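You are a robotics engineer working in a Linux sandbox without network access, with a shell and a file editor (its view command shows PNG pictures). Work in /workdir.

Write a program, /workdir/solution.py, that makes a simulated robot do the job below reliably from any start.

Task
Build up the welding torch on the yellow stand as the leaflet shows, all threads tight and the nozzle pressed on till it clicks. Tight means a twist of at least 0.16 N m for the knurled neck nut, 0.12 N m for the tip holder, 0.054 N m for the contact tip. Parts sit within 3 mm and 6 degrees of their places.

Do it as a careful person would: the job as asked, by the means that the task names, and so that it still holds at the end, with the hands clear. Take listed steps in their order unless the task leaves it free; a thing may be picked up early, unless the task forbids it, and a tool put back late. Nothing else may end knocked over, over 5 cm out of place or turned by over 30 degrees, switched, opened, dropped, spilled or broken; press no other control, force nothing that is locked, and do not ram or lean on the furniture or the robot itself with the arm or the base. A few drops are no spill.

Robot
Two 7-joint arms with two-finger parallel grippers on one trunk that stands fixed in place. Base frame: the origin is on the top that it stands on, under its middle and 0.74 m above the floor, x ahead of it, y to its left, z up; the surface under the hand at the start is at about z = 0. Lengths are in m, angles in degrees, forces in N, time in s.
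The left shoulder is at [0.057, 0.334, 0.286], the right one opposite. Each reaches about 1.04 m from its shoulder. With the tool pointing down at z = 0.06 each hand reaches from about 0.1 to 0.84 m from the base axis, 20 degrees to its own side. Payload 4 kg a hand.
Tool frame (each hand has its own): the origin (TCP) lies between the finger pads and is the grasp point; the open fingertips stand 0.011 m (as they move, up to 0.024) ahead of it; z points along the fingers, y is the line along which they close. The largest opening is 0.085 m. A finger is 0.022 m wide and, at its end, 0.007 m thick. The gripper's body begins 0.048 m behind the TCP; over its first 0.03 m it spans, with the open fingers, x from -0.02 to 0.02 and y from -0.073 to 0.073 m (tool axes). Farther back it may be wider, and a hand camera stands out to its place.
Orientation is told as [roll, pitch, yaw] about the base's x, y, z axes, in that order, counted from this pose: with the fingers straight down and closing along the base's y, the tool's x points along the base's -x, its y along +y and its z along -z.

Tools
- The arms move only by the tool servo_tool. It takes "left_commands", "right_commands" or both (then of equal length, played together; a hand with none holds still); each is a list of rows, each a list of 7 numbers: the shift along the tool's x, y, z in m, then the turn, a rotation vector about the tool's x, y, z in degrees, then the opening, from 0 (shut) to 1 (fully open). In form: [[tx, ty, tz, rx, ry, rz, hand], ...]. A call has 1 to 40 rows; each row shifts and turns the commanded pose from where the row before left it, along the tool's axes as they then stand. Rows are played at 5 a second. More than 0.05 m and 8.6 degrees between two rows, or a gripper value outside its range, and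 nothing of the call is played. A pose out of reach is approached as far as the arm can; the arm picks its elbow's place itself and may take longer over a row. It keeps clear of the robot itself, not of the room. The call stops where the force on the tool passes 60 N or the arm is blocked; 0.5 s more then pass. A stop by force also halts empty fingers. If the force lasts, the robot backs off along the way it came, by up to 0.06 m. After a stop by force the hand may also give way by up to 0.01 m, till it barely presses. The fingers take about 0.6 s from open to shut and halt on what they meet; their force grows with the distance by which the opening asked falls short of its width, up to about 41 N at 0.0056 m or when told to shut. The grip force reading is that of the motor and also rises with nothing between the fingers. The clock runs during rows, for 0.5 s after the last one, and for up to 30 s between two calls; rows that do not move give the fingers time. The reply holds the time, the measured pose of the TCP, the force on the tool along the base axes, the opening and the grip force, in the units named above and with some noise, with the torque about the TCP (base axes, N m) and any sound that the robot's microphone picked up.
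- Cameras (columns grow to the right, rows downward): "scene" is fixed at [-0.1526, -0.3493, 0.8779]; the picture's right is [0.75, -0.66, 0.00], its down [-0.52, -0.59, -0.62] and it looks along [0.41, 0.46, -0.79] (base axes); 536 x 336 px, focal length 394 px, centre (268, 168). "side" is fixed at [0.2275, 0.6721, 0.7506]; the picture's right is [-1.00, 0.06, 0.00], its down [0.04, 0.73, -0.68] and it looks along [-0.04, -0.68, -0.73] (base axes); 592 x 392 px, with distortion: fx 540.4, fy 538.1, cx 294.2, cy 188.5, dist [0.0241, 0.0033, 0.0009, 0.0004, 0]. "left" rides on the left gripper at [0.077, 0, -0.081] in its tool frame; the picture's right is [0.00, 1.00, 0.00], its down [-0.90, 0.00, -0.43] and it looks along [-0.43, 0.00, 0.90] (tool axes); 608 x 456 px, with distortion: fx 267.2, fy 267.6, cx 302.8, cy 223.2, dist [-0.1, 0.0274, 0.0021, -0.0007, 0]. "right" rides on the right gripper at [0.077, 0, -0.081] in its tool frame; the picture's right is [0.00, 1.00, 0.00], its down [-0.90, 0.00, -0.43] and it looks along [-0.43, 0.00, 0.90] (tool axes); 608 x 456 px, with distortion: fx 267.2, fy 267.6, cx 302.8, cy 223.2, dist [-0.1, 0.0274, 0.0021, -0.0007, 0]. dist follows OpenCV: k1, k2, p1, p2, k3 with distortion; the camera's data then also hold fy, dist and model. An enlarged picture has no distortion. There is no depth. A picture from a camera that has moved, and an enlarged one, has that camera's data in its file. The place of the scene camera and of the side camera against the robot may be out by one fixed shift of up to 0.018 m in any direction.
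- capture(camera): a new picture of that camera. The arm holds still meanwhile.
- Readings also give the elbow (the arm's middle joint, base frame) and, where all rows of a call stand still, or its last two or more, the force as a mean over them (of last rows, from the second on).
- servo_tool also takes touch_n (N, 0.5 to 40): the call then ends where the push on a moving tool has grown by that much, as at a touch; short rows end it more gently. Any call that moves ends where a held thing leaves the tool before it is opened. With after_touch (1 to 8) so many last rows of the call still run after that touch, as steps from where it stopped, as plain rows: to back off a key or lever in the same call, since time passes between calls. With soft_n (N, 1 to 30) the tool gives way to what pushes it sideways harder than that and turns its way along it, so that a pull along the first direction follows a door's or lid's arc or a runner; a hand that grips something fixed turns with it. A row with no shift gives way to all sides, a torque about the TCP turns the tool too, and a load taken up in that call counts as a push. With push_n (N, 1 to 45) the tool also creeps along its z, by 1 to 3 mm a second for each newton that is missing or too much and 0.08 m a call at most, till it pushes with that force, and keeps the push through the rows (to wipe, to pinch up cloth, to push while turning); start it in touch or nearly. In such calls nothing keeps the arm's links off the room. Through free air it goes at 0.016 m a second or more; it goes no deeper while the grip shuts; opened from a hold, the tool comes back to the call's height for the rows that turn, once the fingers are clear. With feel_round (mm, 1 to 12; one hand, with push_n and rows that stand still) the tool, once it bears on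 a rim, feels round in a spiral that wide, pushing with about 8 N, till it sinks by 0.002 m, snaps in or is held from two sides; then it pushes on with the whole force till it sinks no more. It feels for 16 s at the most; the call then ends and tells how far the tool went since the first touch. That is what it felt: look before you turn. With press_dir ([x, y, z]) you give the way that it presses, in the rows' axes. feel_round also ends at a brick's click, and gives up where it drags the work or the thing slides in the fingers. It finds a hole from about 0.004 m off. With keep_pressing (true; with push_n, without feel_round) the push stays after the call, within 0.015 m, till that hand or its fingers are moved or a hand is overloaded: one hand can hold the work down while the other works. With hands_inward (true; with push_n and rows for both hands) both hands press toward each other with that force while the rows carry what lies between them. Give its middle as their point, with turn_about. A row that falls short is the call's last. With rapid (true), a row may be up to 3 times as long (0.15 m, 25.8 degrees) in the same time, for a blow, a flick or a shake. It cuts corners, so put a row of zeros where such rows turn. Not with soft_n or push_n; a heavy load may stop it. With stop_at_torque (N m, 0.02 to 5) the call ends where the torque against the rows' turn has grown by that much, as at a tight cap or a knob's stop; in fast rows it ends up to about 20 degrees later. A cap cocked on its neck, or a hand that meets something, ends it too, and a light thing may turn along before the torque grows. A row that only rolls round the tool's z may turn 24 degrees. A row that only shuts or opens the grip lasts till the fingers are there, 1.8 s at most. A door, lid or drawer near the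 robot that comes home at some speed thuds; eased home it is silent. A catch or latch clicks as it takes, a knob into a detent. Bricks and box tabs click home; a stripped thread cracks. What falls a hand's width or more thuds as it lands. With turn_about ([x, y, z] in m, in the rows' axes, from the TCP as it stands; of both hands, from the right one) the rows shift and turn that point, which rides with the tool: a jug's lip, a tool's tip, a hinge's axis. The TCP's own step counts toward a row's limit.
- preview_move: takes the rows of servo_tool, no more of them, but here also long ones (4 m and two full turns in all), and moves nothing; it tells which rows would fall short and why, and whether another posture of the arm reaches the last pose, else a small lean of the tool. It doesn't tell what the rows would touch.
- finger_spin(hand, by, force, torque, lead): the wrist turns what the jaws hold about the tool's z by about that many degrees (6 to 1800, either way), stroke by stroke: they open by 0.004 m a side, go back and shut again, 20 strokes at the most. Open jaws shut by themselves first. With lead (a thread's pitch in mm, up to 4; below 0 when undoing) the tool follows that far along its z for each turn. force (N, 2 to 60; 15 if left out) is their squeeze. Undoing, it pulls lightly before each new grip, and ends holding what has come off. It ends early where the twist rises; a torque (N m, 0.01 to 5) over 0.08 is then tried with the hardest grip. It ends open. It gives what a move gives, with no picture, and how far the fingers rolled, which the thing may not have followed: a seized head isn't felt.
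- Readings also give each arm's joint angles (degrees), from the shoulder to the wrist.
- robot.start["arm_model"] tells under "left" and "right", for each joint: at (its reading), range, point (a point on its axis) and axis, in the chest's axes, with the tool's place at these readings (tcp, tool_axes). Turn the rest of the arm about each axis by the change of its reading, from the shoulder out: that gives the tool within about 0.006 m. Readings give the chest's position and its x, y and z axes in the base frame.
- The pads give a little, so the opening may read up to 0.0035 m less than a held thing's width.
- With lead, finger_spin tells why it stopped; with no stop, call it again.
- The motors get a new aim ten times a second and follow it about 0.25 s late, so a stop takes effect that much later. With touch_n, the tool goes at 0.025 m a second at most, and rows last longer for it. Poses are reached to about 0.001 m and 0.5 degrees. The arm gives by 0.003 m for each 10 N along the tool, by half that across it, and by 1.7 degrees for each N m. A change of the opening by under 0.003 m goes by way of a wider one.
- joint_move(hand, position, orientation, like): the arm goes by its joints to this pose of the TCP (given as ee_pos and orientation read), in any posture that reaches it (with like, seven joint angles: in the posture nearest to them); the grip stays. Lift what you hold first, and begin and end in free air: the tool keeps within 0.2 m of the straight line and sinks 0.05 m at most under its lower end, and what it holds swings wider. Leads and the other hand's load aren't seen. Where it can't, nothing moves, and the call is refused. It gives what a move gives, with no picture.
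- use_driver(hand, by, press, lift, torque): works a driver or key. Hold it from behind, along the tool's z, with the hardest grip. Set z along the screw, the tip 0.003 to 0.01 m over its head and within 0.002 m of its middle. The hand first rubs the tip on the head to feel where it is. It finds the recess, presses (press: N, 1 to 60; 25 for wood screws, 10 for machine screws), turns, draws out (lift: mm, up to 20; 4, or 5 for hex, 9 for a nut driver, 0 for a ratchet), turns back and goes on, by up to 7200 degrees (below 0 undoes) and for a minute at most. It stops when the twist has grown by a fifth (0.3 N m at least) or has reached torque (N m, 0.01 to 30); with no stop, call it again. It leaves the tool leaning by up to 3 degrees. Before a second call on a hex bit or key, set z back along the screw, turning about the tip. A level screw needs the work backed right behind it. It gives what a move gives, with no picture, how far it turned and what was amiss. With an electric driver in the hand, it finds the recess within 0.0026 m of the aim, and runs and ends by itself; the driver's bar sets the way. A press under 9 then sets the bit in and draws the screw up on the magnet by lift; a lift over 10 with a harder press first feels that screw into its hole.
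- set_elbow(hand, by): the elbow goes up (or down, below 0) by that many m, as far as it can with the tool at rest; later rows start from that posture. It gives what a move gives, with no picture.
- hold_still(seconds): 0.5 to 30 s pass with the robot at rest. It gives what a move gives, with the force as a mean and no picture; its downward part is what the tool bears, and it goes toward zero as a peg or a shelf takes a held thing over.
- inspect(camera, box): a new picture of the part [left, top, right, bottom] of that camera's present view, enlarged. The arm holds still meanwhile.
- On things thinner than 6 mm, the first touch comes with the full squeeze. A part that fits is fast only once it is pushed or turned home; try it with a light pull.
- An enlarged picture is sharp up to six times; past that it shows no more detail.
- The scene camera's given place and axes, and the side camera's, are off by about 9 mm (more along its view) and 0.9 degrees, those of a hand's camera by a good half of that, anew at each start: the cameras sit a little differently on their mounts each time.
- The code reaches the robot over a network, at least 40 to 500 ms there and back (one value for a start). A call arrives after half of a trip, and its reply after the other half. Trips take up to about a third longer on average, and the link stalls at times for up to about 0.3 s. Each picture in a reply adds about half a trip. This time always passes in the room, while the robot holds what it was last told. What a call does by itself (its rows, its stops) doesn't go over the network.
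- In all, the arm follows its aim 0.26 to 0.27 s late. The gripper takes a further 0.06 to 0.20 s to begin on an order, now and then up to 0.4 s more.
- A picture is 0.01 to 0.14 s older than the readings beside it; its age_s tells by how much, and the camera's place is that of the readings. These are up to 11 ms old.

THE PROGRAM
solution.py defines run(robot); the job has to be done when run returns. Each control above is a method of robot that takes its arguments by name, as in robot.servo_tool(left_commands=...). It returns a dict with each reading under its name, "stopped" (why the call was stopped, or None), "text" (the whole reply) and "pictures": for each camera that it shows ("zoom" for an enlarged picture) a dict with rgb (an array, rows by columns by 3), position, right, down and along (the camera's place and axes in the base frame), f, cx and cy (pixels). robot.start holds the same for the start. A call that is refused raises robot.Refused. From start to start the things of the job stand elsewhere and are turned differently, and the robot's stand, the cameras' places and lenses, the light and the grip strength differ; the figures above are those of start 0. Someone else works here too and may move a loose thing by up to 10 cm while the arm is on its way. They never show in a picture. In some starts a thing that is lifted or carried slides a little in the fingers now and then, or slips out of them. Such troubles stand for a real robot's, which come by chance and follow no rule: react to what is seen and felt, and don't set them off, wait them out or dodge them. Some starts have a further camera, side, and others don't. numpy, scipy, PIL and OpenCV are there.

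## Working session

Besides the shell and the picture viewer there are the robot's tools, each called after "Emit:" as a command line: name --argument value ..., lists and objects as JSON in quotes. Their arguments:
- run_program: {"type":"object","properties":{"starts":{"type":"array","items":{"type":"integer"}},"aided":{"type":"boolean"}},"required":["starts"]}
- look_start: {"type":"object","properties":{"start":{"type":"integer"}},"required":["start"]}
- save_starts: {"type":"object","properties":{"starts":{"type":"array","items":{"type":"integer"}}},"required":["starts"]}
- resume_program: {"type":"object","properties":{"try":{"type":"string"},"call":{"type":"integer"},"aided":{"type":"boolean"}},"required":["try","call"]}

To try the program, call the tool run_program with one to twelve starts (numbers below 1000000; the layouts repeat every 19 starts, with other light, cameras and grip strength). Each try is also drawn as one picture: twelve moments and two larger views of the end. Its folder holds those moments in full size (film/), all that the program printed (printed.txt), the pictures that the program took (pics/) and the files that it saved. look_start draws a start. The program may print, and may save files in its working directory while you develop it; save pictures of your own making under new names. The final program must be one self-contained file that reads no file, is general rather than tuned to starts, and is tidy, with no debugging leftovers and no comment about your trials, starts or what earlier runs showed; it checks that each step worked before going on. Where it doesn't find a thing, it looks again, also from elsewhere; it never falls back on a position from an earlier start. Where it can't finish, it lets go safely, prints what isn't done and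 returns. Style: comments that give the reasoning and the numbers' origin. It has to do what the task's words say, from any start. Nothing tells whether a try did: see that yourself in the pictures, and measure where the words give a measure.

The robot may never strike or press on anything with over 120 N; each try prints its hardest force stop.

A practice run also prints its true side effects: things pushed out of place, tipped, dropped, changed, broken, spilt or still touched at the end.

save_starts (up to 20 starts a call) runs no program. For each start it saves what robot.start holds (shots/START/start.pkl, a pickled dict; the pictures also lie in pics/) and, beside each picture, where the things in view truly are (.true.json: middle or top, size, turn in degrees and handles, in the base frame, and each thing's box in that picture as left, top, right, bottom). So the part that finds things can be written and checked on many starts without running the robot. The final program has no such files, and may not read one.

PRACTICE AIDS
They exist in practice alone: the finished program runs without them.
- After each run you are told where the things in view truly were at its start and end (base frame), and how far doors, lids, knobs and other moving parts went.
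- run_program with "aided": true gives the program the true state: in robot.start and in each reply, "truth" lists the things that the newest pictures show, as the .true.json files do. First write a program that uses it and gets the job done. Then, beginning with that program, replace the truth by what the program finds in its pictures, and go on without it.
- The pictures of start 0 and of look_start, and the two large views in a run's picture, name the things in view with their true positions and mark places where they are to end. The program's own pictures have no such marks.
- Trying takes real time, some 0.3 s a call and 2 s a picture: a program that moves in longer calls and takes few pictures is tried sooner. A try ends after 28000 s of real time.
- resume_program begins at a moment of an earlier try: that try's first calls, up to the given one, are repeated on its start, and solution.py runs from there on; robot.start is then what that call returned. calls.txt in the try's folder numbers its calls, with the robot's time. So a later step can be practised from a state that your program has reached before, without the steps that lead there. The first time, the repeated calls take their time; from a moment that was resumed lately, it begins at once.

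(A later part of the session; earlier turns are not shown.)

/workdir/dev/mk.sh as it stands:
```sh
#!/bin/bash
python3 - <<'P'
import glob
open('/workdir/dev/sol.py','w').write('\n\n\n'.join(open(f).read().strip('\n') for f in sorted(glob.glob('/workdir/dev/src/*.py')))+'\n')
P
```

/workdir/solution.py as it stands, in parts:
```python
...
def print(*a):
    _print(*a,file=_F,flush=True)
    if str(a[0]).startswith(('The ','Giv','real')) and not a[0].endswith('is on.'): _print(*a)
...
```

```bash
cd /workdir/dev; cat ../runs/040_start127/log.txt | cut -c1-170; ./mk.sh; cp sol.py ../solution.py; grep -nEi "truth|open\(|pickle|trial[s ]|layout|earlier run|debug|TODO|practice" ../solution.py | head; python -m pyflakes ../solution.py 2>&1 | head; python -c "import importlib.util as u;s=u.spec_from_file_location('s','/workdir/solution.py');m=u.module_from_spec(s);import sys;sys.modules['s']=m;s.loader.exec_module(m);print(m.run)"; wc ../solution.py; ls ../runs | sed 's/.*start//' | sort -n | uniq | tr '\n' ' '
```

```text
 #8 t1187 meas nozzle ri+le OK s0.89 sh1.00 c0.84 alt0.00 [ 0.4416 -0.1102  0.2104] tilt5.0 err [-0.4 -0.2  1.4] T5 0.6s
   #11 t1196 servo r [0.4425, -0.1088, 0.2677] F [-0.7, -1.0, 4.1] T [-0.04, 0.0, -0.04] w 0.0099 row 18: TOUCH
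 #17 t1205 meas nozzle ri+le OK s0.88 sh1.00 c0.81 alt0.00 [ 0.4393 -0.1106  0.2094] tilt0.3 err [ 0.3 -0.6  1.4] T0 0.5s
real 75 cpu 2 sim 1213.2 calls 20 mb 176
1228:def cheapest(trials):
1229:    """The least cost and its trial's result. A trial is a generator that yields its costs.
1231:    Only the trial that is cheapest so far, or nearly, is carried on, so most are hardly begun.
1233:    heap = [(0, number, trial) for number, trial in enumerate(trials)]
1235:        cost, number, trial = heapq.heappop(heap)
1321:        """A trial of coming to that pose in a straight line, from lift away."""
1483:        trials = (trial(room, place, *grip, some, manner, skew) for room, grip, some, skew in options)
1484:        if choice := cheapest(trials)[1]:
python3.13: No module named pyflakes
<function run at 0x7ff74df93880>
  2226  13344 108910 ../solution.py
0 1 2 3 4 5 6 7 8 9 10 12 14 41 49 51 52 53 54 55 56 106 108 109 110 111 112 113 114 115 116 117 118 119 120 121 122 123 124 126 127 128 129 130 131 132 133 134 135 136 137 138 139 140 141 142 143 144 145 146 147 148 149 150 151 152 153 154 155 156 157 
```

Emit:
run_program --starts '[1000,1001,1002,1003,1004,1005,1006,1007,1008,1009]'

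```text
start 1000: the program ran to its end; ended at 1155 s after 416 calls; force stops 0; side effects: none; picture: runs/041_start1000/film.png
truly, at the start (base frame, m): torch neck middle [0.213, -0.487, 0.065], turned -115.0 degrees; insulator middle [0.342, 0.026, 0.007], turned -74.0 degrees; gas diffuser middle [0.098, 0.145, 0.007], turned 27.0 degrees; knurled neck nut middle [0.185, 0.257, 0.01], turned -110.0 degrees; tip holder middle [0.244, -0.325, 0.014], turned -70.0 degrees; contact tip middle [0.167, -0.3, 0.016], turned 40.0 degrees; gas nozzle middle [0.216, 0.119, 0.034], turned 8.0 degrees; leaflet middle [0.482, -0.247, 0.133], turned -79.0 degrees; nylon block middle [0.226, -0.46, 0.012], turned -115.0 degrees
truly, at the end (base frame, m): torch neck middle [0.24, -0.14, 0.138], turned -92.0 degrees; insulator middle [0.24, -0.14, 0.179], turned 148.0 degrees; gas diffuser middle [0.24, -0.14, 0.205], turned -17.0 degrees; knurled neck nut middle [0.24, -0.14, 0.098], turned -83.0 degrees; tip holder middle [0.24, -0.14, 0.2], turned -132.0 degrees; contact tip middle [0.24, -0.14, 0.224], turned 10.0 degrees; gas nozzle middle [0.24, -0.14, 0.208], turned -130.0 degrees
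The torch neck is on.
The knurled neck nut has borne a twist of 0.24 N m.
The knurled neck nut is on.
The insulator is on.
The tip holder: it slipped out of the fingers.
The tip holder: it slipped out of the fingers.
The tip holder has borne a twist of 0.19 N m.
The tip holder is on.
The gas diffuser is on.
The contact tip has borne a twist of 0.07 N m.
The contact tip is on.
The gas nozzle is on.
The torch is built up.

start 1001: the program ran to its end; ended at 1078 s after 389 calls; force stops 0; side effects: none; picture: runs/041_start1001/film.png
truly, at the start (base frame, m): torch neck middle [0.722, -0.056, 0.065], turned 11.0 degrees; insulator middle [0.259, -0.119, 0.007], turned -32.0 degrees; gas diffuser middle [0.293, -0.004, 0.007], turned -17.0 degrees; knurled neck nut middle [0.172, -0.165, 0.01], turned -135.0 degrees; tip holder middle [0.539, -0.27, 0.014], turned 104.0 degrees; contact tip middle [0.825, -0.078, 0.016], turned -102.0 degrees; gas nozzle middle [0.211, -0.25, 0.034], turned -21.0 degrees; leaflet middle [0.531, 0.192, 0.133], turned 11.0 degrees; nylon block middle [0.693, -0.062, 0.012], turned 11.0 degrees
truly, at the end (base frame, m): torch neck middle [0.44, -0.11, 0.138], turned -2.0 degrees; insulator middle [0.44, -0.11, 0.179], turned 71.0 degrees; gas diffuser middle [0.44, -0.11, 0.205], turned -9.0 degrees; knurled neck nut middle [0.44, -0.11, 0.098], turned -95.0 degrees; tip holder middle [0.44, -0.11, 0.2], turned 43.0 degrees; contact tip middle [0.44, -0.11, 0.224], turned -46.0 degrees; gas nozzle middle [0.44, -0.11, 0.208], turned -122.0 degrees; leaflet middle [0.531, 0.192, 0.133], turned 11.0 degrees
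The torch neck is on.
The knurled neck nut: the fingers closed to 0 mm, which is not its width.
The knurled neck nut has borne a twist of 0.21 N m.
The knurled neck nut is on.
The insulator is on.
The tip holder has borne a twist of 0.16 N m.
The tip holder is on.
The gas diffuser is on.
The contact tip has borne a twist of 0.07 N m.
The contact tip is on.
The gas nozzle: it did not click.
The gas nozzle: it did not click.
The gas nozzle is on.
The torch is built up.

start 1002: the program ran to its end; ended at 943 s after 359 calls; force stops 0; side effects: none; picture: runs/041_start1002/film.png
truly, at the start (base frame, m): torch neck middle [0.885, -0.151, 0.065], turned 22.0 degrees; insulator middle [0.399, -0.139, 0.007], turned -7.0 degrees; gas diffuser middle [0.573, -0.015, 0.007], turned 73.0 degrees; knurled neck nut middle [0.736, -0.087, 0.01], turned -160.0 degrees; tip holder middle [0.44, -0.064, 0.014], turned -161.0 degrees; contact tip middle [0.864, -0.201, 0.016], turned 38.0 degrees; gas nozzle middle [0.267, -0.173, 0.034], turned 93.0 degrees; leaflet middle [0.532, 0.238, 0.133], turned 5.0 degrees
truly, at the end (base frame, m): torch neck middle [0.54, -0.11, 0.138], turned -2.0 degrees; insulator middle [0.54, -0.11, 0.179], turned -70.0 degrees; gas diffuser middle [0.54, -0.11, 0.205], turned 95.0 degrees; knurled neck nut middle [0.54, -0.11, 0.098], turned -169.0 degrees; tip holder middle [0.54, -0.11, 0.2], turned 86.0 degrees; contact tip middle [0.54, -0.11, 0.224], turned 41.0 degrees; gas nozzle middle [0.54, -0.11, 0.208], turned -176.0 degrees; leaflet middle [0.532, 0.238, 0.133], turned 5.0 degrees
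The torch neck is on.
The knurled neck nut has borne a twist of 0.23 N m.
The knurled neck nut is on.
The insulator is on.
The tip holder: the fingers closed to 0 mm, which is not its width.
The tip holder has borne a twist of 0.17 N m.
The tip holder is on.
The gas diffuser is on.
The contact tip has borne a twist of 0.07 N m.
The contact tip is on.
The gas nozzle: it did not click.
The gas nozzle is on.
The torch is built up.

start 1003: the program ran to its end; ended at 942 s after 351 calls; force stops 0; side effects: none; picture: runs/041_start1003/film.png
truly, at the start (base frame, m): torch neck middle [0.315, -0.315, 0.065], turned -71.0 degrees; insulator middle [0.211, 0.27, 0.007], turned 123.0 degrees; gas diffuser middle [0.154, 0.138, 0.007], turned 79.0 degrees; knurled neck nut middle [0.228, 0.117, 0.01], turned 38.0 degrees; tip holder middle [0.213, 0.055, 0.014], turned 68.0 degrees; contact tip middle [0.114, -0.167, 0.016], turned -55.0 degrees; gas nozzle middle [0.239, 0.335, 0.034], turned 14.0 degrees; leaflet middle [0.523, -0.013, 0.133], turned -78.0 degrees; nylon block middle [0.305, -0.287, 0.012], turned -71.0 degrees
truly, at the end (base frame, m): torch neck middle [0.19, -0.04, 0.138], turned -92.0 degrees; insulator middle [0.19, -0.04, 0.179], turned 147.0 degrees; gas diffuser middle [0.19, -0.04, 0.205], turned 2.0 degrees; knurled neck nut middle [0.19, -0.04, 0.098], turned 35.0 degrees; tip holder middle [0.19, -0.04, 0.2], turned 41.0 degrees; contact tip middle [0.19, -0.04, 0.224], turned 2.0 degrees; gas nozzle middle [0.19, -0.04, 0.208], turned -59.0 degrees
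The torch neck is on.
The knurled neck nut has borne a twist of 0.22 N m.
The knurled neck nut is on.
The insulator is on.
The tip holder has borne a twist of 0.17 N m.
The tip holder is on.
The gas diffuser is on.
The contact tip has borne a twist of 0.07 N m.
The contact tip is on.
The gas nozzle is on.
The torch is built up.

start 1004: the program ran to its end; ended at 1022 s after 387 calls; force stops 0; side effects: none; picture: runs/041_start1004/film.png
truly, at the start (base frame, m): torch neck middle [0.291, -0.529, 0.065], turned -106.0 degrees; insulator middle [0.086, 0.1, 0.007], turned 55.0 degrees; gas diffuser middle [0.254, 0.162, 0.007], turned 42.0 degrees; knurled neck nut middle [0.316, 0.138, 0.01], turned 145.0 degrees; tip holder middle [0.271, -0.296, 0.014], turned -58.0 degrees; contact tip middle [0.2, -0.345, 0.016], turned 160.0 degrees; gas nozzle middle [0.281, -0.031, 0.034], turned -81.0 degrees; leaflet middle [0.5, -0.126, 0.133], turned -100.0 degrees; nylon block middle [0.3, -0.5, 0.012], turned -106.0 degrees
truly, at the end (base frame, m): torch neck middle [0.24, -0.14, 0.138], turned -92.0 degrees; insulator middle [0.24, -0.14, 0.179], turned 40.0 degrees; gas diffuser middle [0.24, -0.14, 0.205], turned 17.0 degrees; knurled neck nut middle [0.24, -0.14, 0.098], turned 154.0 degrees; tip holder middle [0.24, -0.14, 0.2], turned 146.0 degrees; contact tip middle [0.24, -0.14, 0.224], turned -137.0 degrees; gas nozzle middle [0.24, -0.14, 0.208], turned -138.0 degrees
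The torch neck: something else was heard to fall.
The torch neck: it slipped out of the fingers.
The torch neck is on.
The knurled neck nut has borne a twist of 0.20 N m.
The knurled neck nut is on.
The insulator is on.
The tip holder has borne a twist of 0.18 N m.
The tip holder is on.
The gas diffuser is on.
The contact tip has borne a twist of 0.07 N m.
The contact tip is on.
The gas nozzle is on.
The torch is built up.

start 1005: the program ran to its end; ended at 921 s after 363 calls; force stops 0; side effects: none; picture: runs/041_start1005/film.png
truly, at the start (base frame, m): torch neck middle [0.334, 0.268, 0.065], turned 153.0 degrees; insulator middle [0.553, 0.203, 0.007], turned -50.0 degrees; gas diffuser middle [0.665, 0.313, 0.007], turned -169.0 degrees; knurled neck nut middle [0.824, 0.159, 0.01], turned -19.0 degrees; tip holder middle [0.4, 0.105, 0.014], turned 132.0 degrees; contact tip middle [0.417, 0.043, 0.016], turned -86.0 degrees; gas nozzle middle [0.7, 0.066, 0.034], turned 85.0 degrees; nylon block middle [0.361, 0.255, 0.012], turned 153.0 degrees; leaflet middle [0.663, -0.145, 0.133], turned 177.0 degrees
truly, at the end (base frame, m): torch neck middle [0.56, 0.11, 0.138], turned 178.0 degrees; insulator middle [0.56, 0.11, 0.179], turned -68.0 degrees; gas diffuser middle [0.56, 0.11, 0.205], turned 171.0 degrees; knurled neck nut middle [0.56, 0.11, 0.098], turned -50.0 degrees; tip holder middle [0.56, 0.11, 0.2], turned 115.0 degrees; contact tip middle [0.56, 0.11, 0.224], turned -91.0 degrees; gas nozzle middle [0.561, 0.11, 0.208], turned 71.0 degrees
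The torch neck is on.
The knurled neck nut has borne a twist of 0.20 N m.
The knurled neck nut is on.
The insulator is on.
The tip holder has borne a twist of 0.18 N m.
The tip holder is on.
The gas diffuser is on.
The contact tip has borne a twist of 0.09 N m.
The contact tip is on.
The gas nozzle: it slipped out of the fingers.
The gas nozzle is on.
The torch is built up.

start 1006: the program ran to its end; ended at 967 s after 355 calls; force stops 0; side effects: none; picture: runs/041_start1006/film.png
truly, at the start (base frame, m): torch neck middle [0.885, -0.194, 0.065], turned 6.0 degrees; insulator middle [0.308, -0.204, 0.007], turned -165.0 degrees; gas diffuser middle [0.105, -0.097, 0.007], turned 23.0 degrees; knurled neck nut middle [0.67, -0.009, 0.01], turned 75.0 degrees; tip holder middle [0.63, -0.085, 0.014], turned -78.0 degrees; contact tip middle [0.918, -0.027, 0.016], turned 124.0 degrees; gas nozzle middle [0.339, -0.111, 0.034], turned -90.0 degrees; leaflet middle [0.65, 0.163, 0.133], turned 9.0 degrees
truly, at the end (base frame, m): torch neck middle [0.54, -0.11, 0.138], turned -2.0 degrees; insulator middle [0.54, -0.11, 0.179], turned 71.0 degrees; gas diffuser middle [0.54, -0.11, 0.205], turned -54.0 degrees; knurled neck nut middle [0.54, -0.11, 0.098], turned -153.0 degrees; tip holder middle [0.54, -0.11, 0.2], turned -3.0 degrees; contact tip middle [0.54, -0.11, 0.224], turned -159.0 degrees; gas nozzle middle [0.541, -0.11, 0.208], turned -77.0 degrees
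The torch neck is on.
The knurled neck nut has borne a twist of 0.22 N m.
The knurled neck nut is on.
The insulator is on.
The tip holder has borne a twist of 0.16 N m.
The tip holder is on.
The gas diffuser is on.
The contact tip has borne a twist of 0.09 N m.
The contact tip is on.
The gas nozzle is on.
The torch is built up.

start 1007: the program ran to its end; ended at 965 s after 347 calls; force stops 0; side effects: none; picture: runs/041_start1007/film.png
truly, at the start (base frame, m): torch neck middle [0.256, -0.318, 0.065], turned -115.0 degrees; insulator middle [0.236, 0.143, 0.007], turned -139.0 degrees; gas diffuser middle [0.259, 0.243, 0.007], turned 4.0 degrees; knurled neck nut middle [0.28, -0.098, 0.01], turned 39.0 degrees; tip holder middle [0.207, -0.145, 0.014], turned -62.0 degrees; contact tip middle [0.191, -0.076, 0.026], turned 65.0 degrees; gas nozzle middle [0.206, 0.286, 0.034], turned -100.0 degrees; leaflet middle [0.537, 0.029, 0.133], turned -108.0 degrees; nylon block middle [0.269, -0.291, 0.012], turned -115.0 degrees
truly, at the end (base frame, m): torch neck middle [0.19, -0.04, 0.138], turned -92.0 degrees; insulator middle [0.19, -0.04, 0.179], turned -152.0 degrees; gas diffuser middle [0.19, -0.04, 0.205], turned -11.0 degrees; knurled neck nut middle [0.19, -0.04, 0.098], turned 80.0 degrees; tip holder middle [0.19, -0.04, 0.2], turned -95.0 degrees; contact tip middle [0.19, -0.04, 0.224], turned 75.0 degrees; gas nozzle middle [0.19, -0.04, 0.208], turned -102.0 degrees
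The torch neck is on.
The knurled neck nut has borne a twist of 0.21 N m.
The knurled neck nut is on.
The insulator is on.
The tip holder has borne a twist of 0.17 N m.
The tip holder is on.
The gas diffuser is on.
The contact tip has borne a twist of 0.10 N m.
The contact tip is on.
The gas nozzle is on.
The torch is built up.

start 1008: the program ran to its end; ended at 855 s after 317 calls; force stops 0; side effects: none; picture: runs/041_start1008/film.png
truly, at the start (base frame, m): torch neck middle [0.268, -0.299, 0.065], turned -56.0 degrees; insulator middle [0.351, 0.323, 0.007], turned 93.0 degrees; gas diffuser middle [0.099, -0.149, 0.007], turned -76.0 degrees; knurled neck nut middle [0.279, 0.191, 0.01], turned 56.0 degrees; tip holder middle [0.423, -0.36, 0.014], turned -38.0 degrees; contact tip middle [0.18, -0.51, 0.016], turned -113.0 degrees; gas nozzle middle [0.246, -0.015, 0.034], turned -68.0 degrees; leaflet middle [0.523, 0.02, 0.133], turned -71.0 degrees; nylon block middle [0.251, -0.274, 0.012], turned -56.0 degrees
truly, at the end (base frame, m): torch neck middle [0.24, -0.09, 0.138], turned -92.0 degrees; insulator middle [0.24, -0.09, 0.179], turned 73.0 degrees; gas diffuser middle [0.24, -0.09, 0.205], turned 124.0 degrees; knurled neck nut middle [0.24, -0.09, 0.098], turned -154.0 degrees; tip holder middle [0.24, -0.09, 0.2], turned 42.0 degrees; contact tip middle [0.24, -0.09, 0.224], turned 17.0 degrees; gas nozzle middle [0.24, -0.09, 0.208], turned -98.0 degrees
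The torch neck is on.
The knurled neck nut has borne a twist of 0.21 N m.
The knurled neck nut is on.
The insulator is on.
The tip holder has borne a twist of 0.17 N m.
The tip holder is on.
The gas diffuser is on.
The contact tip has borne a twist of 0.08 N m.
The contact tip is on.
The gas nozzle is on.
The torch is built up.

start 1009: the program ran to its end; ended at 1048 s after 435 calls; force stops 0; side effects: none; picture: runs/041_start1009/film.png
truly, at the start (base frame, m): torch neck middle [0.689, -0.104, 0.065], turned 7.0 degrees; insulator middle [0.282, -0.137, 0.007], turned -116.0 degrees; gas diffuser middle [0.224, -0.041, 0.007], turned 152.0 degrees; knurled neck nut middle [0.202, -0.266, 0.01], turned -85.0 degrees; tip holder middle [0.612, 0.046, 0.014], turned 160.0 degrees; contact tip middle [0.445, -0.145, 0.026], turned -161.0 degrees; gas nozzle middle [0.287, -0.074, 0.034], turned -143.0 degrees; leaflet middle [0.506, 0.246, 0.133], turned -11.0 degrees; nylon block middle [0.659, -0.108, 0.012], turned 7.0 degrees
truly, at the end (base frame, m): torch neck middle [0.44, -0.11, 0.138], turned -2.0 degrees; insulator middle [0.441, -0.109, 0.179], turned -49.0 degrees; gas diffuser middle [0.44, -0.11, 0.205], turned -135.0 degrees; knurled neck nut middle [0.44, -0.11, 0.098], turned -54.0 degrees; tip holder middle [0.44, -0.11, 0.2], turned 3.0 degrees; contact tip middle [0.44, -0.11, 0.224], turned -140.0 degrees; gas nozzle middle [0.441, -0.11, 0.208], turned -106.0 degrees; leaflet middle [0.506, 0.246, 0.133], turned -11.0 degrees
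The torch neck is on.
The knurled neck nut has borne a twist of 0.23 N m.
The knurled neck nut is on.
The insulator is on.
The tip holder: it slipped out of the fingers.
The tip holder has borne a twist of 0.16 N m.
The tip holder is on.
The gas diffuser is on.
The contact tip has borne a twist of 0.07 N m.
The contact tip is on.
The gas nozzle is on.
The torch is built up.
```

```bash
cd /workdir/runs; ls 041_start1001; tail -60 041_start1001/calls.txt | cut -c1-220; grep -c snap 041_start*/calls.txt
```

```text
calls.txt
film
film.png
pics
printed.txt
solution.py
330 922.9 s inspect
331 928.7 s servo_tool
332 930.3 s servo_tool
333 931.9 s servo_tool
334 934.3 s servo_tool
335 941.2 s servo_tool
336 941.5 s inspect
337 941.9 s inspect
338 944.8 s servo_tool
339 945.1 s inspect
340 945.6 s inspect
341 948.3 s servo_tool
342 952.5 s servo_tool
343 954.1 s servo_tool
344 959.9 s servo_tool
345 962.7 s servo_tool
346 964.5 s servo_tool
347 966.9 s servo_tool
348 967.2 s inspect
349 967.6 s inspect
350 970.0 s servo_tool
351 972.7 s servo_tool
352 977.4 s servo_tool
353 979.7 s servo_tool
354 981.5 s servo_tool
355 981.8 s inspect
356 982.2 s inspect
357 984.5 s servo_tool
358 987.7 s servo_tool
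359 992.1 s servo_tool
360 994.5 s servo_tool
361 996.2 s servo_tool
362 996.6 s inspect
363 997.0 s inspect
364 1019.4 s servo_tool
365 1024.8 s servo_tool
366 1026.4 s servo_tool
367 1027.8 s servo_tool
368 1030.2 s servo_tool
369 1031.4 s servo_tool
370 1031.8 s inspect
371 1032.2 s inspect
372 1035.1 s servo_tool
373 1039.3 s servo_tool
374 1040.9 s servo_tool
375 1046.0 s servo_tool
376 1048.8 s servo_tool
377 1050.6 s servo_tool
378 1053.0 s servo_tool
379 1053.3 s inspect
380 1053.8 s inspect
381 1056.3 s servo_tool
382 1059.2 s servo_tool
383 1064.3 s servo_tool
384 1066.7 s servo_tool
385 1068.5 s servo_tool
386 1068.8 s inspect
387 1069.3 s inspect
388 1072.8 s servo_tool
389 1077.5 s joint_move
041_start1000/calls.txt:0
041_start1001/calls.txt:0
041_start1002/calls.txt:0
041_start1003/calls.txt:0
041_start1004/calls.txt:0
041_start1005/calls.txt:0
041_start1006/calls.txt:0
041_start1007/calls.txt:0
041_start1008/calls.txt:0
041_start1009/calls.txt:0
```

View /workdir/runs/041_start1001/film.png

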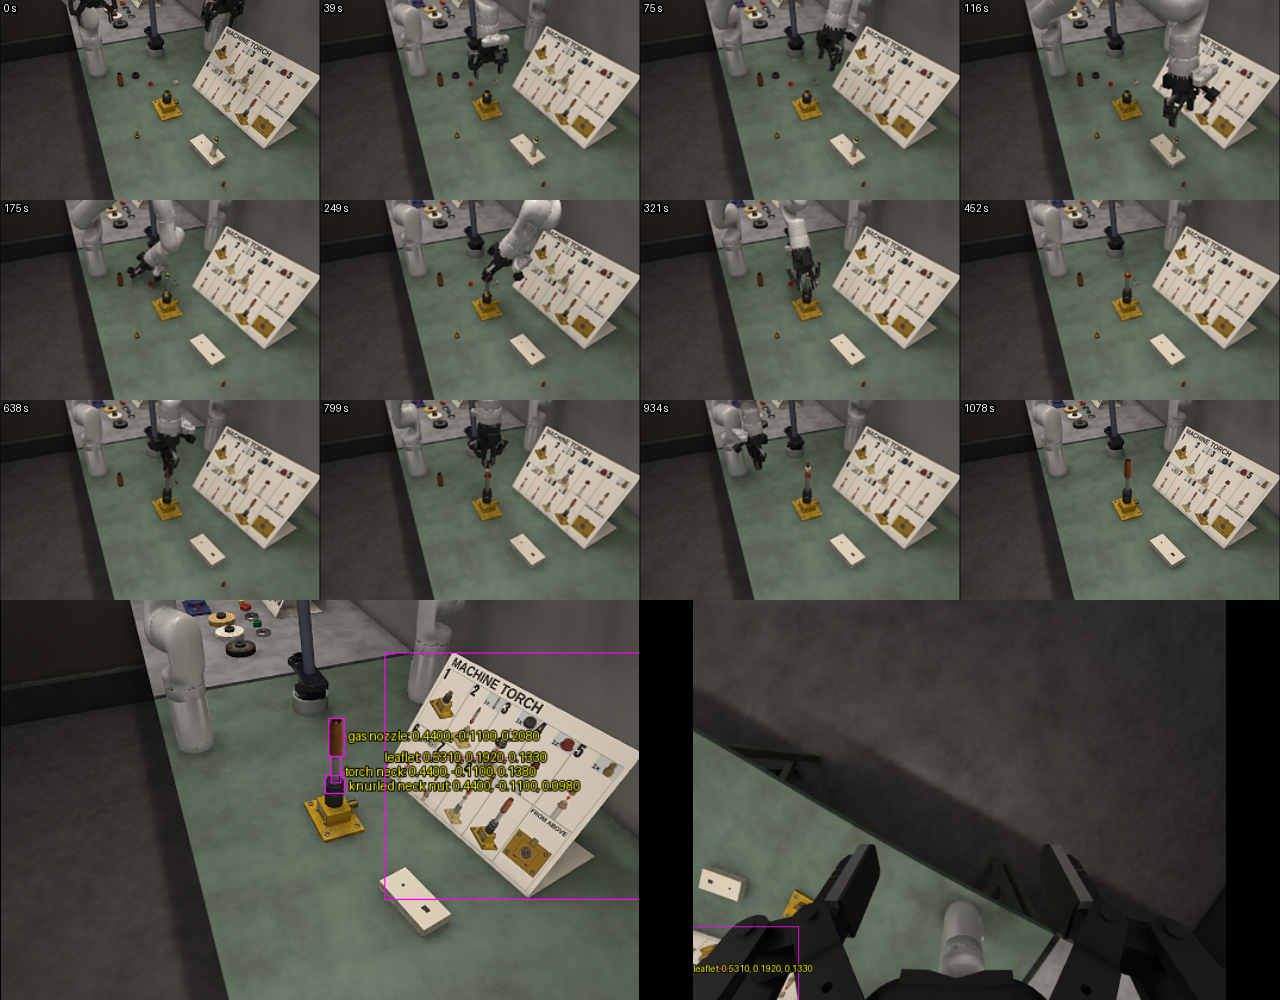

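View /workdir/runs/041_start1004/film.png

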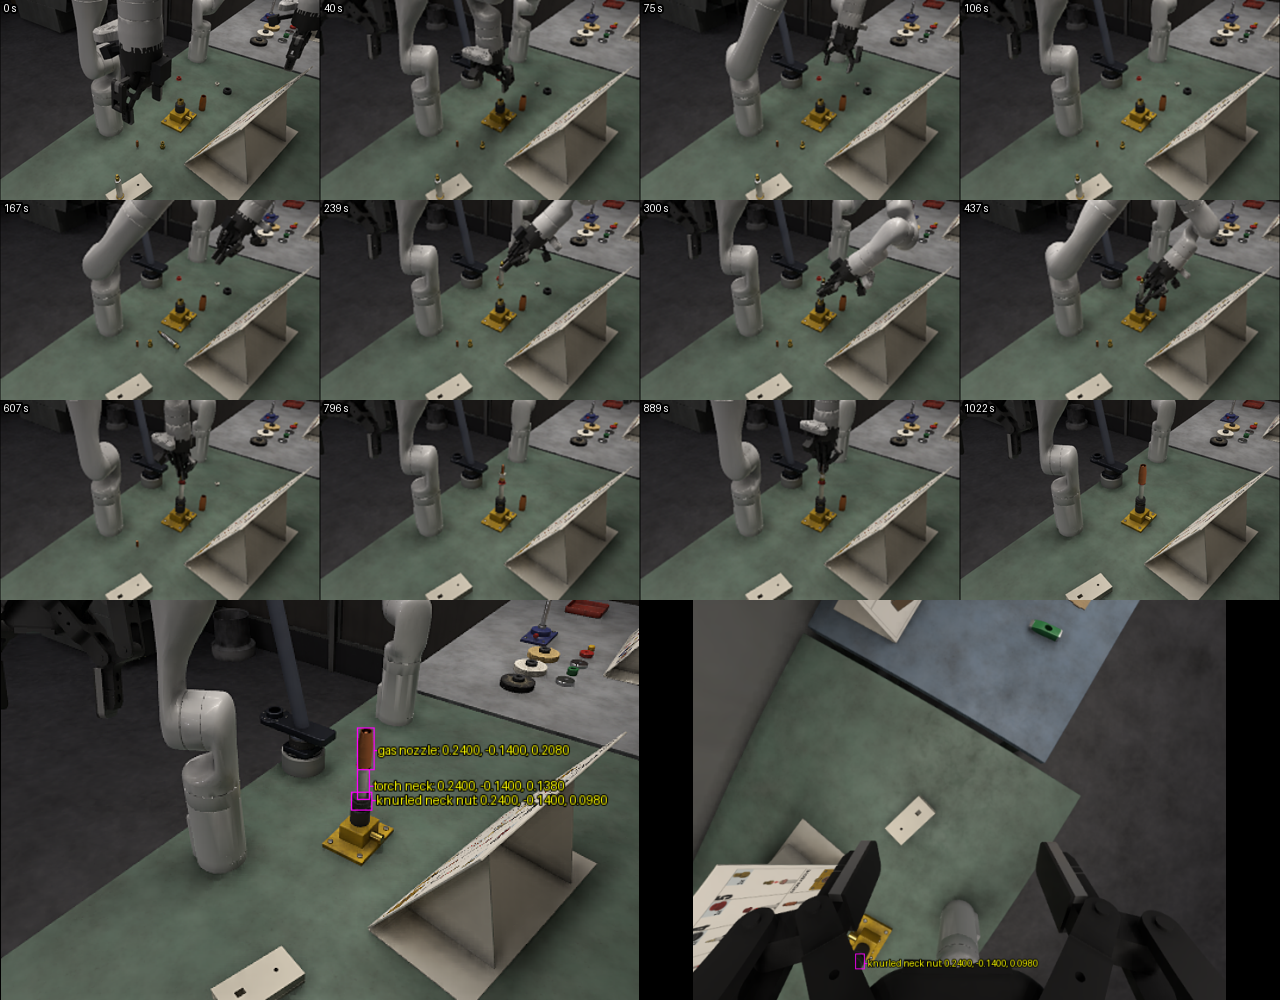

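Emit:
run_program --starts '[1010,1011,1012,1013,1014,1015,1016,1017,1018,1019]'

```text
start 1010: the program ran to its end; ended at 1094 s after 414 calls; force stops 0; side effects: none; picture: runs/042_start1010/film.png
truly, at the start (base frame, m): torch neck middle [0.299, -0.461, 0.065], turned -68.0 degrees; insulator middle [0.289, 0.156, 0.007], turned 153.0 degrees; gas diffuser middle [0.049, 0.178, 0.007], turned 74.0 degrees; knurled neck nut middle [0.066, -0.173, 0.01], turned -143.0 degrees; tip holder middle [0.279, 0.016, 0.014], turned -80.0 degrees; contact tip middle [0.255, -0.542, 0.016], turned 131.0 degrees; gas nozzle middle [0.357, -0.044, 0.034], turned 57.0 degrees; nylon block middle [0.287, -0.433, 0.012], turned -68.0 degrees; leaflet middle [0.544, -0.239, 0.133], turned -106.0 degrees
truly, at the end (base frame, m): torch neck middle [0.19, -0.14, 0.138], turned 88.0 degrees; insulator middle [0.19, -0.14, 0.179], turned -71.0 degrees; gas diffuser middle [0.19, -0.14, 0.205], turned 51.0 degrees; knurled neck nut middle [0.19, -0.14, 0.098], turned 133.0 degrees; tip holder middle [0.19, -0.14, 0.2], turned -138.0 degrees; contact tip middle [0.19, -0.14, 0.224], turned 135.0 degrees; gas nozzle middle [0.19, -0.14, 0.208], turned -24.0 degrees
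The torch neck is on.
The knurled neck nut: it slipped out of the fingers.
The knurled neck nut has borne a twist of 0.23 N m.
The knurled neck nut is on.
The insulator is on.
The tip holder has borne a twist of 0.18 N m.
The tip holder is on.
The gas diffuser is on.
The contact tip has borne a twist of 0.07 N m.
The contact tip is on.
The gas nozzle: it slipped out of the fingers.
The gas nozzle is on.
The torch is built up.

start 1011: the program ran to its end; ended at 1086 s after 355 calls; force stops 0; side effects: none; picture: runs/042_start1011/film.png
truly, at the start (base frame, m): torch neck middle [0.247, -0.458, 0.065], turned -75.0 degrees; insulator middle [0.165, 0.314, 0.007], turned -51.0 degrees; gas diffuser middle [0.145, -0.214, 0.007], turned 69.0 degrees; knurled neck nut middle [0.079, -0.145, 0.01], turned 103.0 degrees; tip holder middle [0.267, -0.318, 0.014], turned 162.0 degrees; contact tip middle [0.319, -0.131, 0.016], turned 171.0 degrees; gas nozzle middle [0.218, -0.062, 0.034], turned 146.0 degrees; leaflet middle [0.463, -0.206, 0.133], turned -87.0 degrees; nylon block middle [0.239, -0.429, 0.012], turned -75.0 degrees
truly, at the end (base frame, m): torch neck middle [0.24, -0.14, 0.138], turned -92.0 degrees; insulator middle [0.24, -0.14, 0.179], turned -65.0 degrees; gas diffuser middle [0.24, -0.14, 0.205], turned 52.0 degrees; knurled neck nut middle [0.24, -0.14, 0.098], turned -113.0 degrees; tip holder middle [0.24, -0.14, 0.2], turned 145.0 degrees; contact tip middle [0.24, -0.14, 0.224], turned 78.0 degrees; gas nozzle middle [0.24, -0.14, 0.209], turned 23.0 degrees
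The torch neck is on.
The knurled neck nut has borne a twist of 0.25 N m.
The knurled neck nut is on.
The insulator is on.
The tip holder has borne a twist of 0.16 N m.
The tip holder is on.
The gas diffuser is on.
The contact tip has borne a twist of 0.09 N m.
The contact tip is on.
The gas nozzle is on.
The torch is built up.

start 1012: the program ran to its end; ended at 885 s after 353 calls; force stops 0; side effects: none; picture: runs/042_start1012/film.png
truly, at the start (base frame, m): torch neck middle [0.703, -0.017, 0.065], turned 10.0 degrees; insulator middle [0.103, -0.19, 0.007], turned -106.0 degrees; gas diffuser middle [0.335, -0.239, 0.007], turned 18.0 degrees; knurled neck nut middle [0.257, -0.147, 0.01], turned -156.0 degrees; tip holder middle [0.672, -0.186, 0.014], turned -135.0 degrees; contact tip middle [0.736, -0.191, 0.016], turned -109.0 degrees; gas nozzle middle [0.432, -0.014, 0.034], turned -65.0 degrees; leaflet middle [0.496, 0.222, 0.133], turned -1.0 degrees; nylon block middle [0.674, -0.022, 0.012], turned 10.0 degrees
truly, at the end (base frame, m): torch neck middle [0.44, -0.11, 0.138], turned -2.0 degrees; insulator middle [0.44, -0.11, 0.179], turned -64.0 degrees; gas diffuser middle [0.44, -0.11, 0.205], turned 33.0 degrees; knurled neck nut middle [0.44, -0.11, 0.098], turned -59.0 degrees; tip holder middle [0.44, -0.11, 0.2], turned -139.0 degrees; contact tip middle [0.44, -0.11, 0.224], turned -86.0 degrees; gas nozzle middle [0.44, -0.11, 0.208], turned 163.0 degrees; leaflet middle [0.496, 0.222, 0.133], turned -1.0 degrees
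The torch neck is on.
The knurled neck nut has borne a twist of 0.20 N m.
The knurled neck nut is on.
The insulator is on.
The tip holder has borne a twist of 0.19 N m.
The tip holder is on.
The gas diffuser is on.
The contact tip has borne a twist of 0.09 N m.
The contact tip is on.
The gas nozzle is on.
The torch is built up.

start 1013: the program ran to its end; ended at 932 s after 324 calls; force stops 0; side effects: none; picture: runs/042_start1013/film.png
truly, at the start (base frame, m): torch neck middle [0.229, -0.475, 0.065], turned -97.0 degrees; insulator middle [0.323, 0.284, 0.007], turned 74.0 degrees; gas diffuser middle [0.205, -0.265, 0.007], turned 13.0 degrees; knurled neck nut middle [0.367, -0.223, 0.01], turned 35.0 degrees; tip holder middle [0.309, -0.228, 0.014], turned 22.0 degrees; contact tip middle [0.343, -0.276, 0.016], turned -50.0 degrees; gas nozzle middle [0.104, 0.239, 0.034], turned 82.0 degrees; leaflet middle [0.592, -0.109, 0.133], turned -69.0 degrees; nylon block middle [0.233, -0.445, 0.012], turned -97.0 degrees
truly, at the end (base frame, m): torch neck middle [0.24, -0.14, 0.138], turned -92.0 degrees; insulator middle [0.24, -0.14, 0.179], turned -122.0 degrees; gas diffuser middle [0.24, -0.14, 0.205], turned -7.0 degrees; knurled neck nut middle [0.24, -0.14, 0.098], turned -28.0 degrees; tip holder middle [0.24, -0.14, 0.2], turned -32.0 degrees; contact tip middle [0.24, -0.14, 0.224], turned -54.0 degrees; gas nozzle middle [0.241, -0.14, 0.208], turned 80.0 degrees
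The torch neck is on.
The knurled neck nut has borne a twist of 0.21 N m.
The knurled neck nut is on.
The insulator is on.
The tip holder has borne a twist of 0.16 N m.
The tip holder is on.
The gas diffuser is on.
The contact tip has borne a twist of 0.10 N m.
The contact tip is on.
The gas nozzle is on.
The torch is built up.

start 1014: the program ran to its end; ended at 1024 s after 342 calls; force stops 0; side effects: none; picture: runs/042_start1014/film.png
truly, at the start (base frame, m): torch neck middle [0.312, -0.41, 0.065], turned -111.0 degrees; insulator middle [0.119, 0.111, 0.007], turned 124.0 degrees; gas diffuser middle [0.332, 0.087, 0.007], turned -103.0 degrees; knurled neck nut middle [0.166, 0.044, 0.01], turned 57.0 degrees; tip holder middle [0.137, -0.016, 0.014], turned -49.0 degrees; contact tip middle [0.247, -0.233, 0.016], turned -126.0 degrees; gas nozzle middle [0.262, 0.123, 0.034], turned -17.0 degrees; leaflet middle [0.548, -0.058, 0.133], turned -109.0 degrees; nylon block middle [0.323, -0.382, 0.012], turned -111.0 degrees
truly, at the end (base frame, m): torch neck middle [0.24, -0.14, 0.138], turned -92.0 degrees; insulator middle [0.24, -0.14, 0.179], turned 88.0 degrees; gas diffuser middle [0.24, -0.14, 0.205], turned -149.0 degrees; knurled neck nut middle [0.24, -0.14, 0.098], turned 35.0 degrees; tip holder middle [0.24, -0.14, 0.2], turned -97.0 degrees; contact tip middle [0.24, -0.14, 0.224], turned -23.0 degrees; gas nozzle middle [0.24, -0.139, 0.208], turned 178.0 degrees
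The torch neck is on.
The knurled neck nut has borne a twist of 0.21 N m.
The knurled neck nut is on.
The insulator is on.
The tip holder has borne a twist of 0.18 N m.
The tip holder is on.
The gas diffuser is on.
The contact tip has borne a twist of 0.09 N m.
The contact tip is on.
The gas nozzle is on.
The torch is built up.

start 1015: the program ran to its end; ended at 926 s after 369 calls; force stops 0; side effects: none; picture: runs/042_start1015/film.png
truly, at the start (base frame, m): torch neck middle [0.833, -0.206, 0.065], turned -36.0 degrees; insulator middle [0.222, -0.121, 0.007], turned 156.0 degrees; gas diffuser middle [0.387, -0.068, 0.007], turned 127.0 degrees; knurled neck nut middle [0.689, -0.151, 0.01], turned -157.0 degrees; tip holder middle [0.565, 0.003, 0.014], turned -130.0 degrees; contact tip middle [0.608, -0.004, 0.016], turned -96.0 degrees; gas nozzle middle [0.294, -0.056, 0.034], turned -132.0 degrees; leaflet middle [0.579, 0.178, 0.133], turned 1.0 degrees
truly, at the end (base frame, m): torch neck middle [0.54, -0.11, 0.138], turned -2.0 degrees; insulator middle [0.54, -0.11, 0.179], turned 106.0 degrees; gas diffuser middle [0.54, -0.11, 0.205], turned 117.0 degrees; knurled neck nut middle [0.54, -0.11, 0.098], turned -87.0 degrees; tip holder middle [0.54, -0.11, 0.2], turned -137.0 degrees; contact tip middle [0.54, -0.11, 0.224], turned 172.0 degrees; gas nozzle middle [0.541, -0.11, 0.208], turned -134.0 degrees
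The torch neck is on.
The knurled neck nut has borne a twist of 0.21 N m.
The knurled neck nut is on.
The insulator is on.
The tip holder has borne a twist of 0.16 N m.
The tip holder is on.
The gas diffuser is on.
The contact tip has borne a twist of 0.10 N m.
The contact tip is on.
The gas nozzle: it did not click.
The gas nozzle: it did not click.
The gas nozzle is on.
The torch is built up.

start 1016: the program ran to its end; ended at 1388 s after 479 calls; force stops 0; side effects: none; picture: runs/042_start1016/film.png
truly, at the start (base frame, m): torch neck middle [0.835, -0.113, 0.065], turned -1.0 degrees; insulator middle [0.342, -0.008, 0.007], turned 158.0 degrees; gas diffuser middle [0.386, -0.313, 0.007], turned 79.0 degrees; knurled neck nut middle [0.297, -0.099, 0.01], turned -63.0 degrees; tip holder middle [0.606, -0.191, 0.014], turned 106.0 degrees; contact tip middle [0.852, -0.066, 0.005], turned 32.0 degrees; gas nozzle middle [0.208, -0.03, 0.034], turned 176.0 degrees; leaflet middle [0.451, 0.198, 0.133], turned -7.0 degrees; nylon block middle [0.805, -0.112, 0.012], turned -1.0 degrees
truly, at the end (base frame, m): torch neck middle [0.54, -0.11, 0.138], turned -2.0 degrees; insulator middle [0.54, -0.11, 0.179], turned 109.0 degrees; gas diffuser middle [0.54, -0.11, 0.205], turned 106.0 degrees; knurled neck nut middle [0.54, -0.11, 0.098], turned -136.0 degrees; tip holder middle [0.54, -0.11, 0.2], turned 146.0 degrees; contact tip middle [0.54, -0.11, 0.224], turned -88.0 degrees; gas nozzle middle [0.54, -0.11, 0.208], turned -152.0 degrees; leaflet middle [0.451, 0.198, 0.133], turned -7.0 degrees
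The torch neck is on.
The knurled neck nut has borne a twist of 0.21 N m.
The knurled neck nut is on.
The insulator is on.
The tip holder has borne a twist of 0.19 N m.
The tip holder is on.
The gas diffuser is on.
The contact tip has borne a twist of 0.10 N m.
The contact tip is on.
The gas nozzle: it did not click.
The gas nozzle: the right arm was stopped: stopped in row 3 (right hand): the held thing left the tool; the commanded pose is now the measured one.
The gas nozzle: it did not click.
The gas nozzle: it did not click.
The gas nozzle: it did not click.
The gas nozzle: it did not click.
The gas nozzle is on.
The torch is built up.

start 1017: the program ran to its end; ended at 1549 s after 617 calls; force stops 0; side effects: ts tip on the floor; picture: runs/042_start1017/film.png
truly, at the start (base frame, m): torch neck middle [0.713, -0.175, 0.065], turned -9.0 degrees; insulator middle [0.052, -0.091, 0.007], turned -121.0 degrees; gas diffuser middle [0.537, -0.067, 0.007], turned 106.0 degrees; knurled neck nut middle [0.154, -0.213, 0.01], turned 23.0 degrees; tip holder middle [0.757, -0.251, 0.014], turned -90.0 degrees; contact tip middle [0.512, -0.051, 0.005], turned -127.0 degrees; gas nozzle middle [0.247, -0.094, 0.034], turned 162.0 degrees; leaflet middle [0.422, 0.238, 0.133], turned -17.0 degrees; nylon block middle [0.684, -0.17, 0.012], turned -9.0 degrees
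truly, at the end (base frame, m): torch neck middle [0.44, -0.11, 0.138], turned -3.0 degrees; insulator middle [0.44, -0.11, 0.179], turned -39.0 degrees; gas diffuser middle [0.44, -0.109, 0.205], turned 106.0 degrees; knurled neck nut middle [0.44, -0.11, 0.098], turned -51.0 degrees; tip holder middle [0.44, -0.11, 0.2], turned -94.0 degrees; gas nozzle middle [0.247, -0.094, 0.034], turned 162.0 degrees; leaflet middle [0.422, 0.238, 0.133], turned -17.0 degrees
The torch neck is on.
The knurled neck nut has borne a twist of 0.22 N m.
The knurled neck nut is on.
The insulator: it slipped out of the fingers.
The insulator is on.
The tip holder has borne a twist of 0.16 N m.
The tip holder is on.
The gas diffuser is on.
The contact tip: it slipped out of the fingers.
The contact tip: the left hand fell short of its aim.
The contact tip: the left hand fell short of its aim.
The contact tip: the left arm was stopped: stopped in row 10 (left hand): the arm was blocked (upper arm on something outside); the commanded pose is now the measured one.
Giving up: the contact tip is nowhere to be seen. Not done: contact tip, gas nozzle

start 1018: the program ran to its end; ended at 970 s after 350 calls; force stops 0; side effects: none; picture: runs/042_start1018/film.png
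truly, at the start (base frame, m): torch neck middle [0.839, -0.01, 0.065], turned -33.0 degrees; insulator middle [0.239, -0.038, 0.007], turned 95.0 degrees; gas diffuser middle [0.387, 0.034, 0.007], turned 24.0 degrees; knurled neck nut middle [0.745, -0.116, 0.01], turned 22.0 degrees; tip holder middle [0.358, -0.076, 0.014], turned 127.0 degrees; contact tip middle [0.633, -0.064, 0.016], turned -2.0 degrees; gas nozzle middle [0.074, -0.07, 0.034], turned -22.0 degrees; leaflet middle [0.457, 0.193, 0.133], turned 2.0 degrees
truly, at the end (base frame, m): torch neck middle [0.54, -0.11, 0.138], turned -2.0 degrees; insulator middle [0.54, -0.11, 0.179], turned -178.0 degrees; gas diffuser middle [0.54, -0.11, 0.205], turned 17.0 degrees; knurled neck nut middle [0.54, -0.11, 0.098], turned 57.0 degrees; tip holder middle [0.54, -0.11, 0.2], turned 114.0 degrees; contact tip middle [0.54, -0.11, 0.224], turned 1.0 degrees; gas nozzle middle [0.541, -0.11, 0.208], turned -123.0 degrees; leaflet middle [0.457, 0.193, 0.133], turned 2.0 degrees
The torch neck is on.
The knurled neck nut has borne a twist of 0.21 N m.
The knurled neck nut is on.
The insulator is on.
The tip holder has borne a twist of 0.19 N m.
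The tip holder is on.
The gas diffuser is on.
The contact tip has borne a twist of 0.11 N m.
The contact tip is on.
The gas nozzle is on.
The torch is built up.

start 1019: the program ran to its end; ended at 1022 s after 331 calls; force stops 0; side effects: none; picture: runs/042_start1019/film.png
truly, at the start (base frame, m): torch neck middle [0.213, -0.487, 0.065], turned -115.0 degrees; insulator middle [0.342, 0.026, 0.007], turned -74.0 degrees; gas diffuser middle [0.098, 0.145, 0.007], turned 27.0 degrees; knurled neck nut middle [0.185, 0.257, 0.01], turned -110.0 degrees; tip holder middle [0.244, -0.325, 0.014], turned -70.0 degrees; contact tip middle [0.167, -0.3, 0.016], turned 40.0 degrees; gas nozzle middle [0.216, 0.119, 0.034], turned 8.0 degrees; leaflet middle [0.482, -0.247, 0.133], turned -79.0 degrees; nylon block middle [0.226, -0.46, 0.012], turned -115.0 degrees
truly, at the end (base frame, m): torch neck middle [0.24, -0.14, 0.138], turned -92.0 degrees; insulator middle [0.24, -0.14, 0.179], turned 163.0 degrees; gas diffuser middle [0.24, -0.14, 0.205], turned -14.0 degrees; knurled neck nut middle [0.24, -0.14, 0.098], turned -82.0 degrees; tip holder middle [0.24, -0.14, 0.2], turned -124.0 degrees; contact tip middle [0.24, -0.14, 0.224], turned 3.0 degrees; gas nozzle middle [0.24, -0.14, 0.208], turned 79.0 degrees
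The torch neck is on.
The knurled neck nut has borne a twist of 0.21 N m.
The knurled neck nut is on.
The insulator is on.
The tip holder has borne a twist of 0.18 N m.
The tip holder is on.
The gas diffuser is on.
The contact tip has borne a twist of 0.09 N m.
The contact tip is on.
The gas nozzle is on.
The torch is built up.
```

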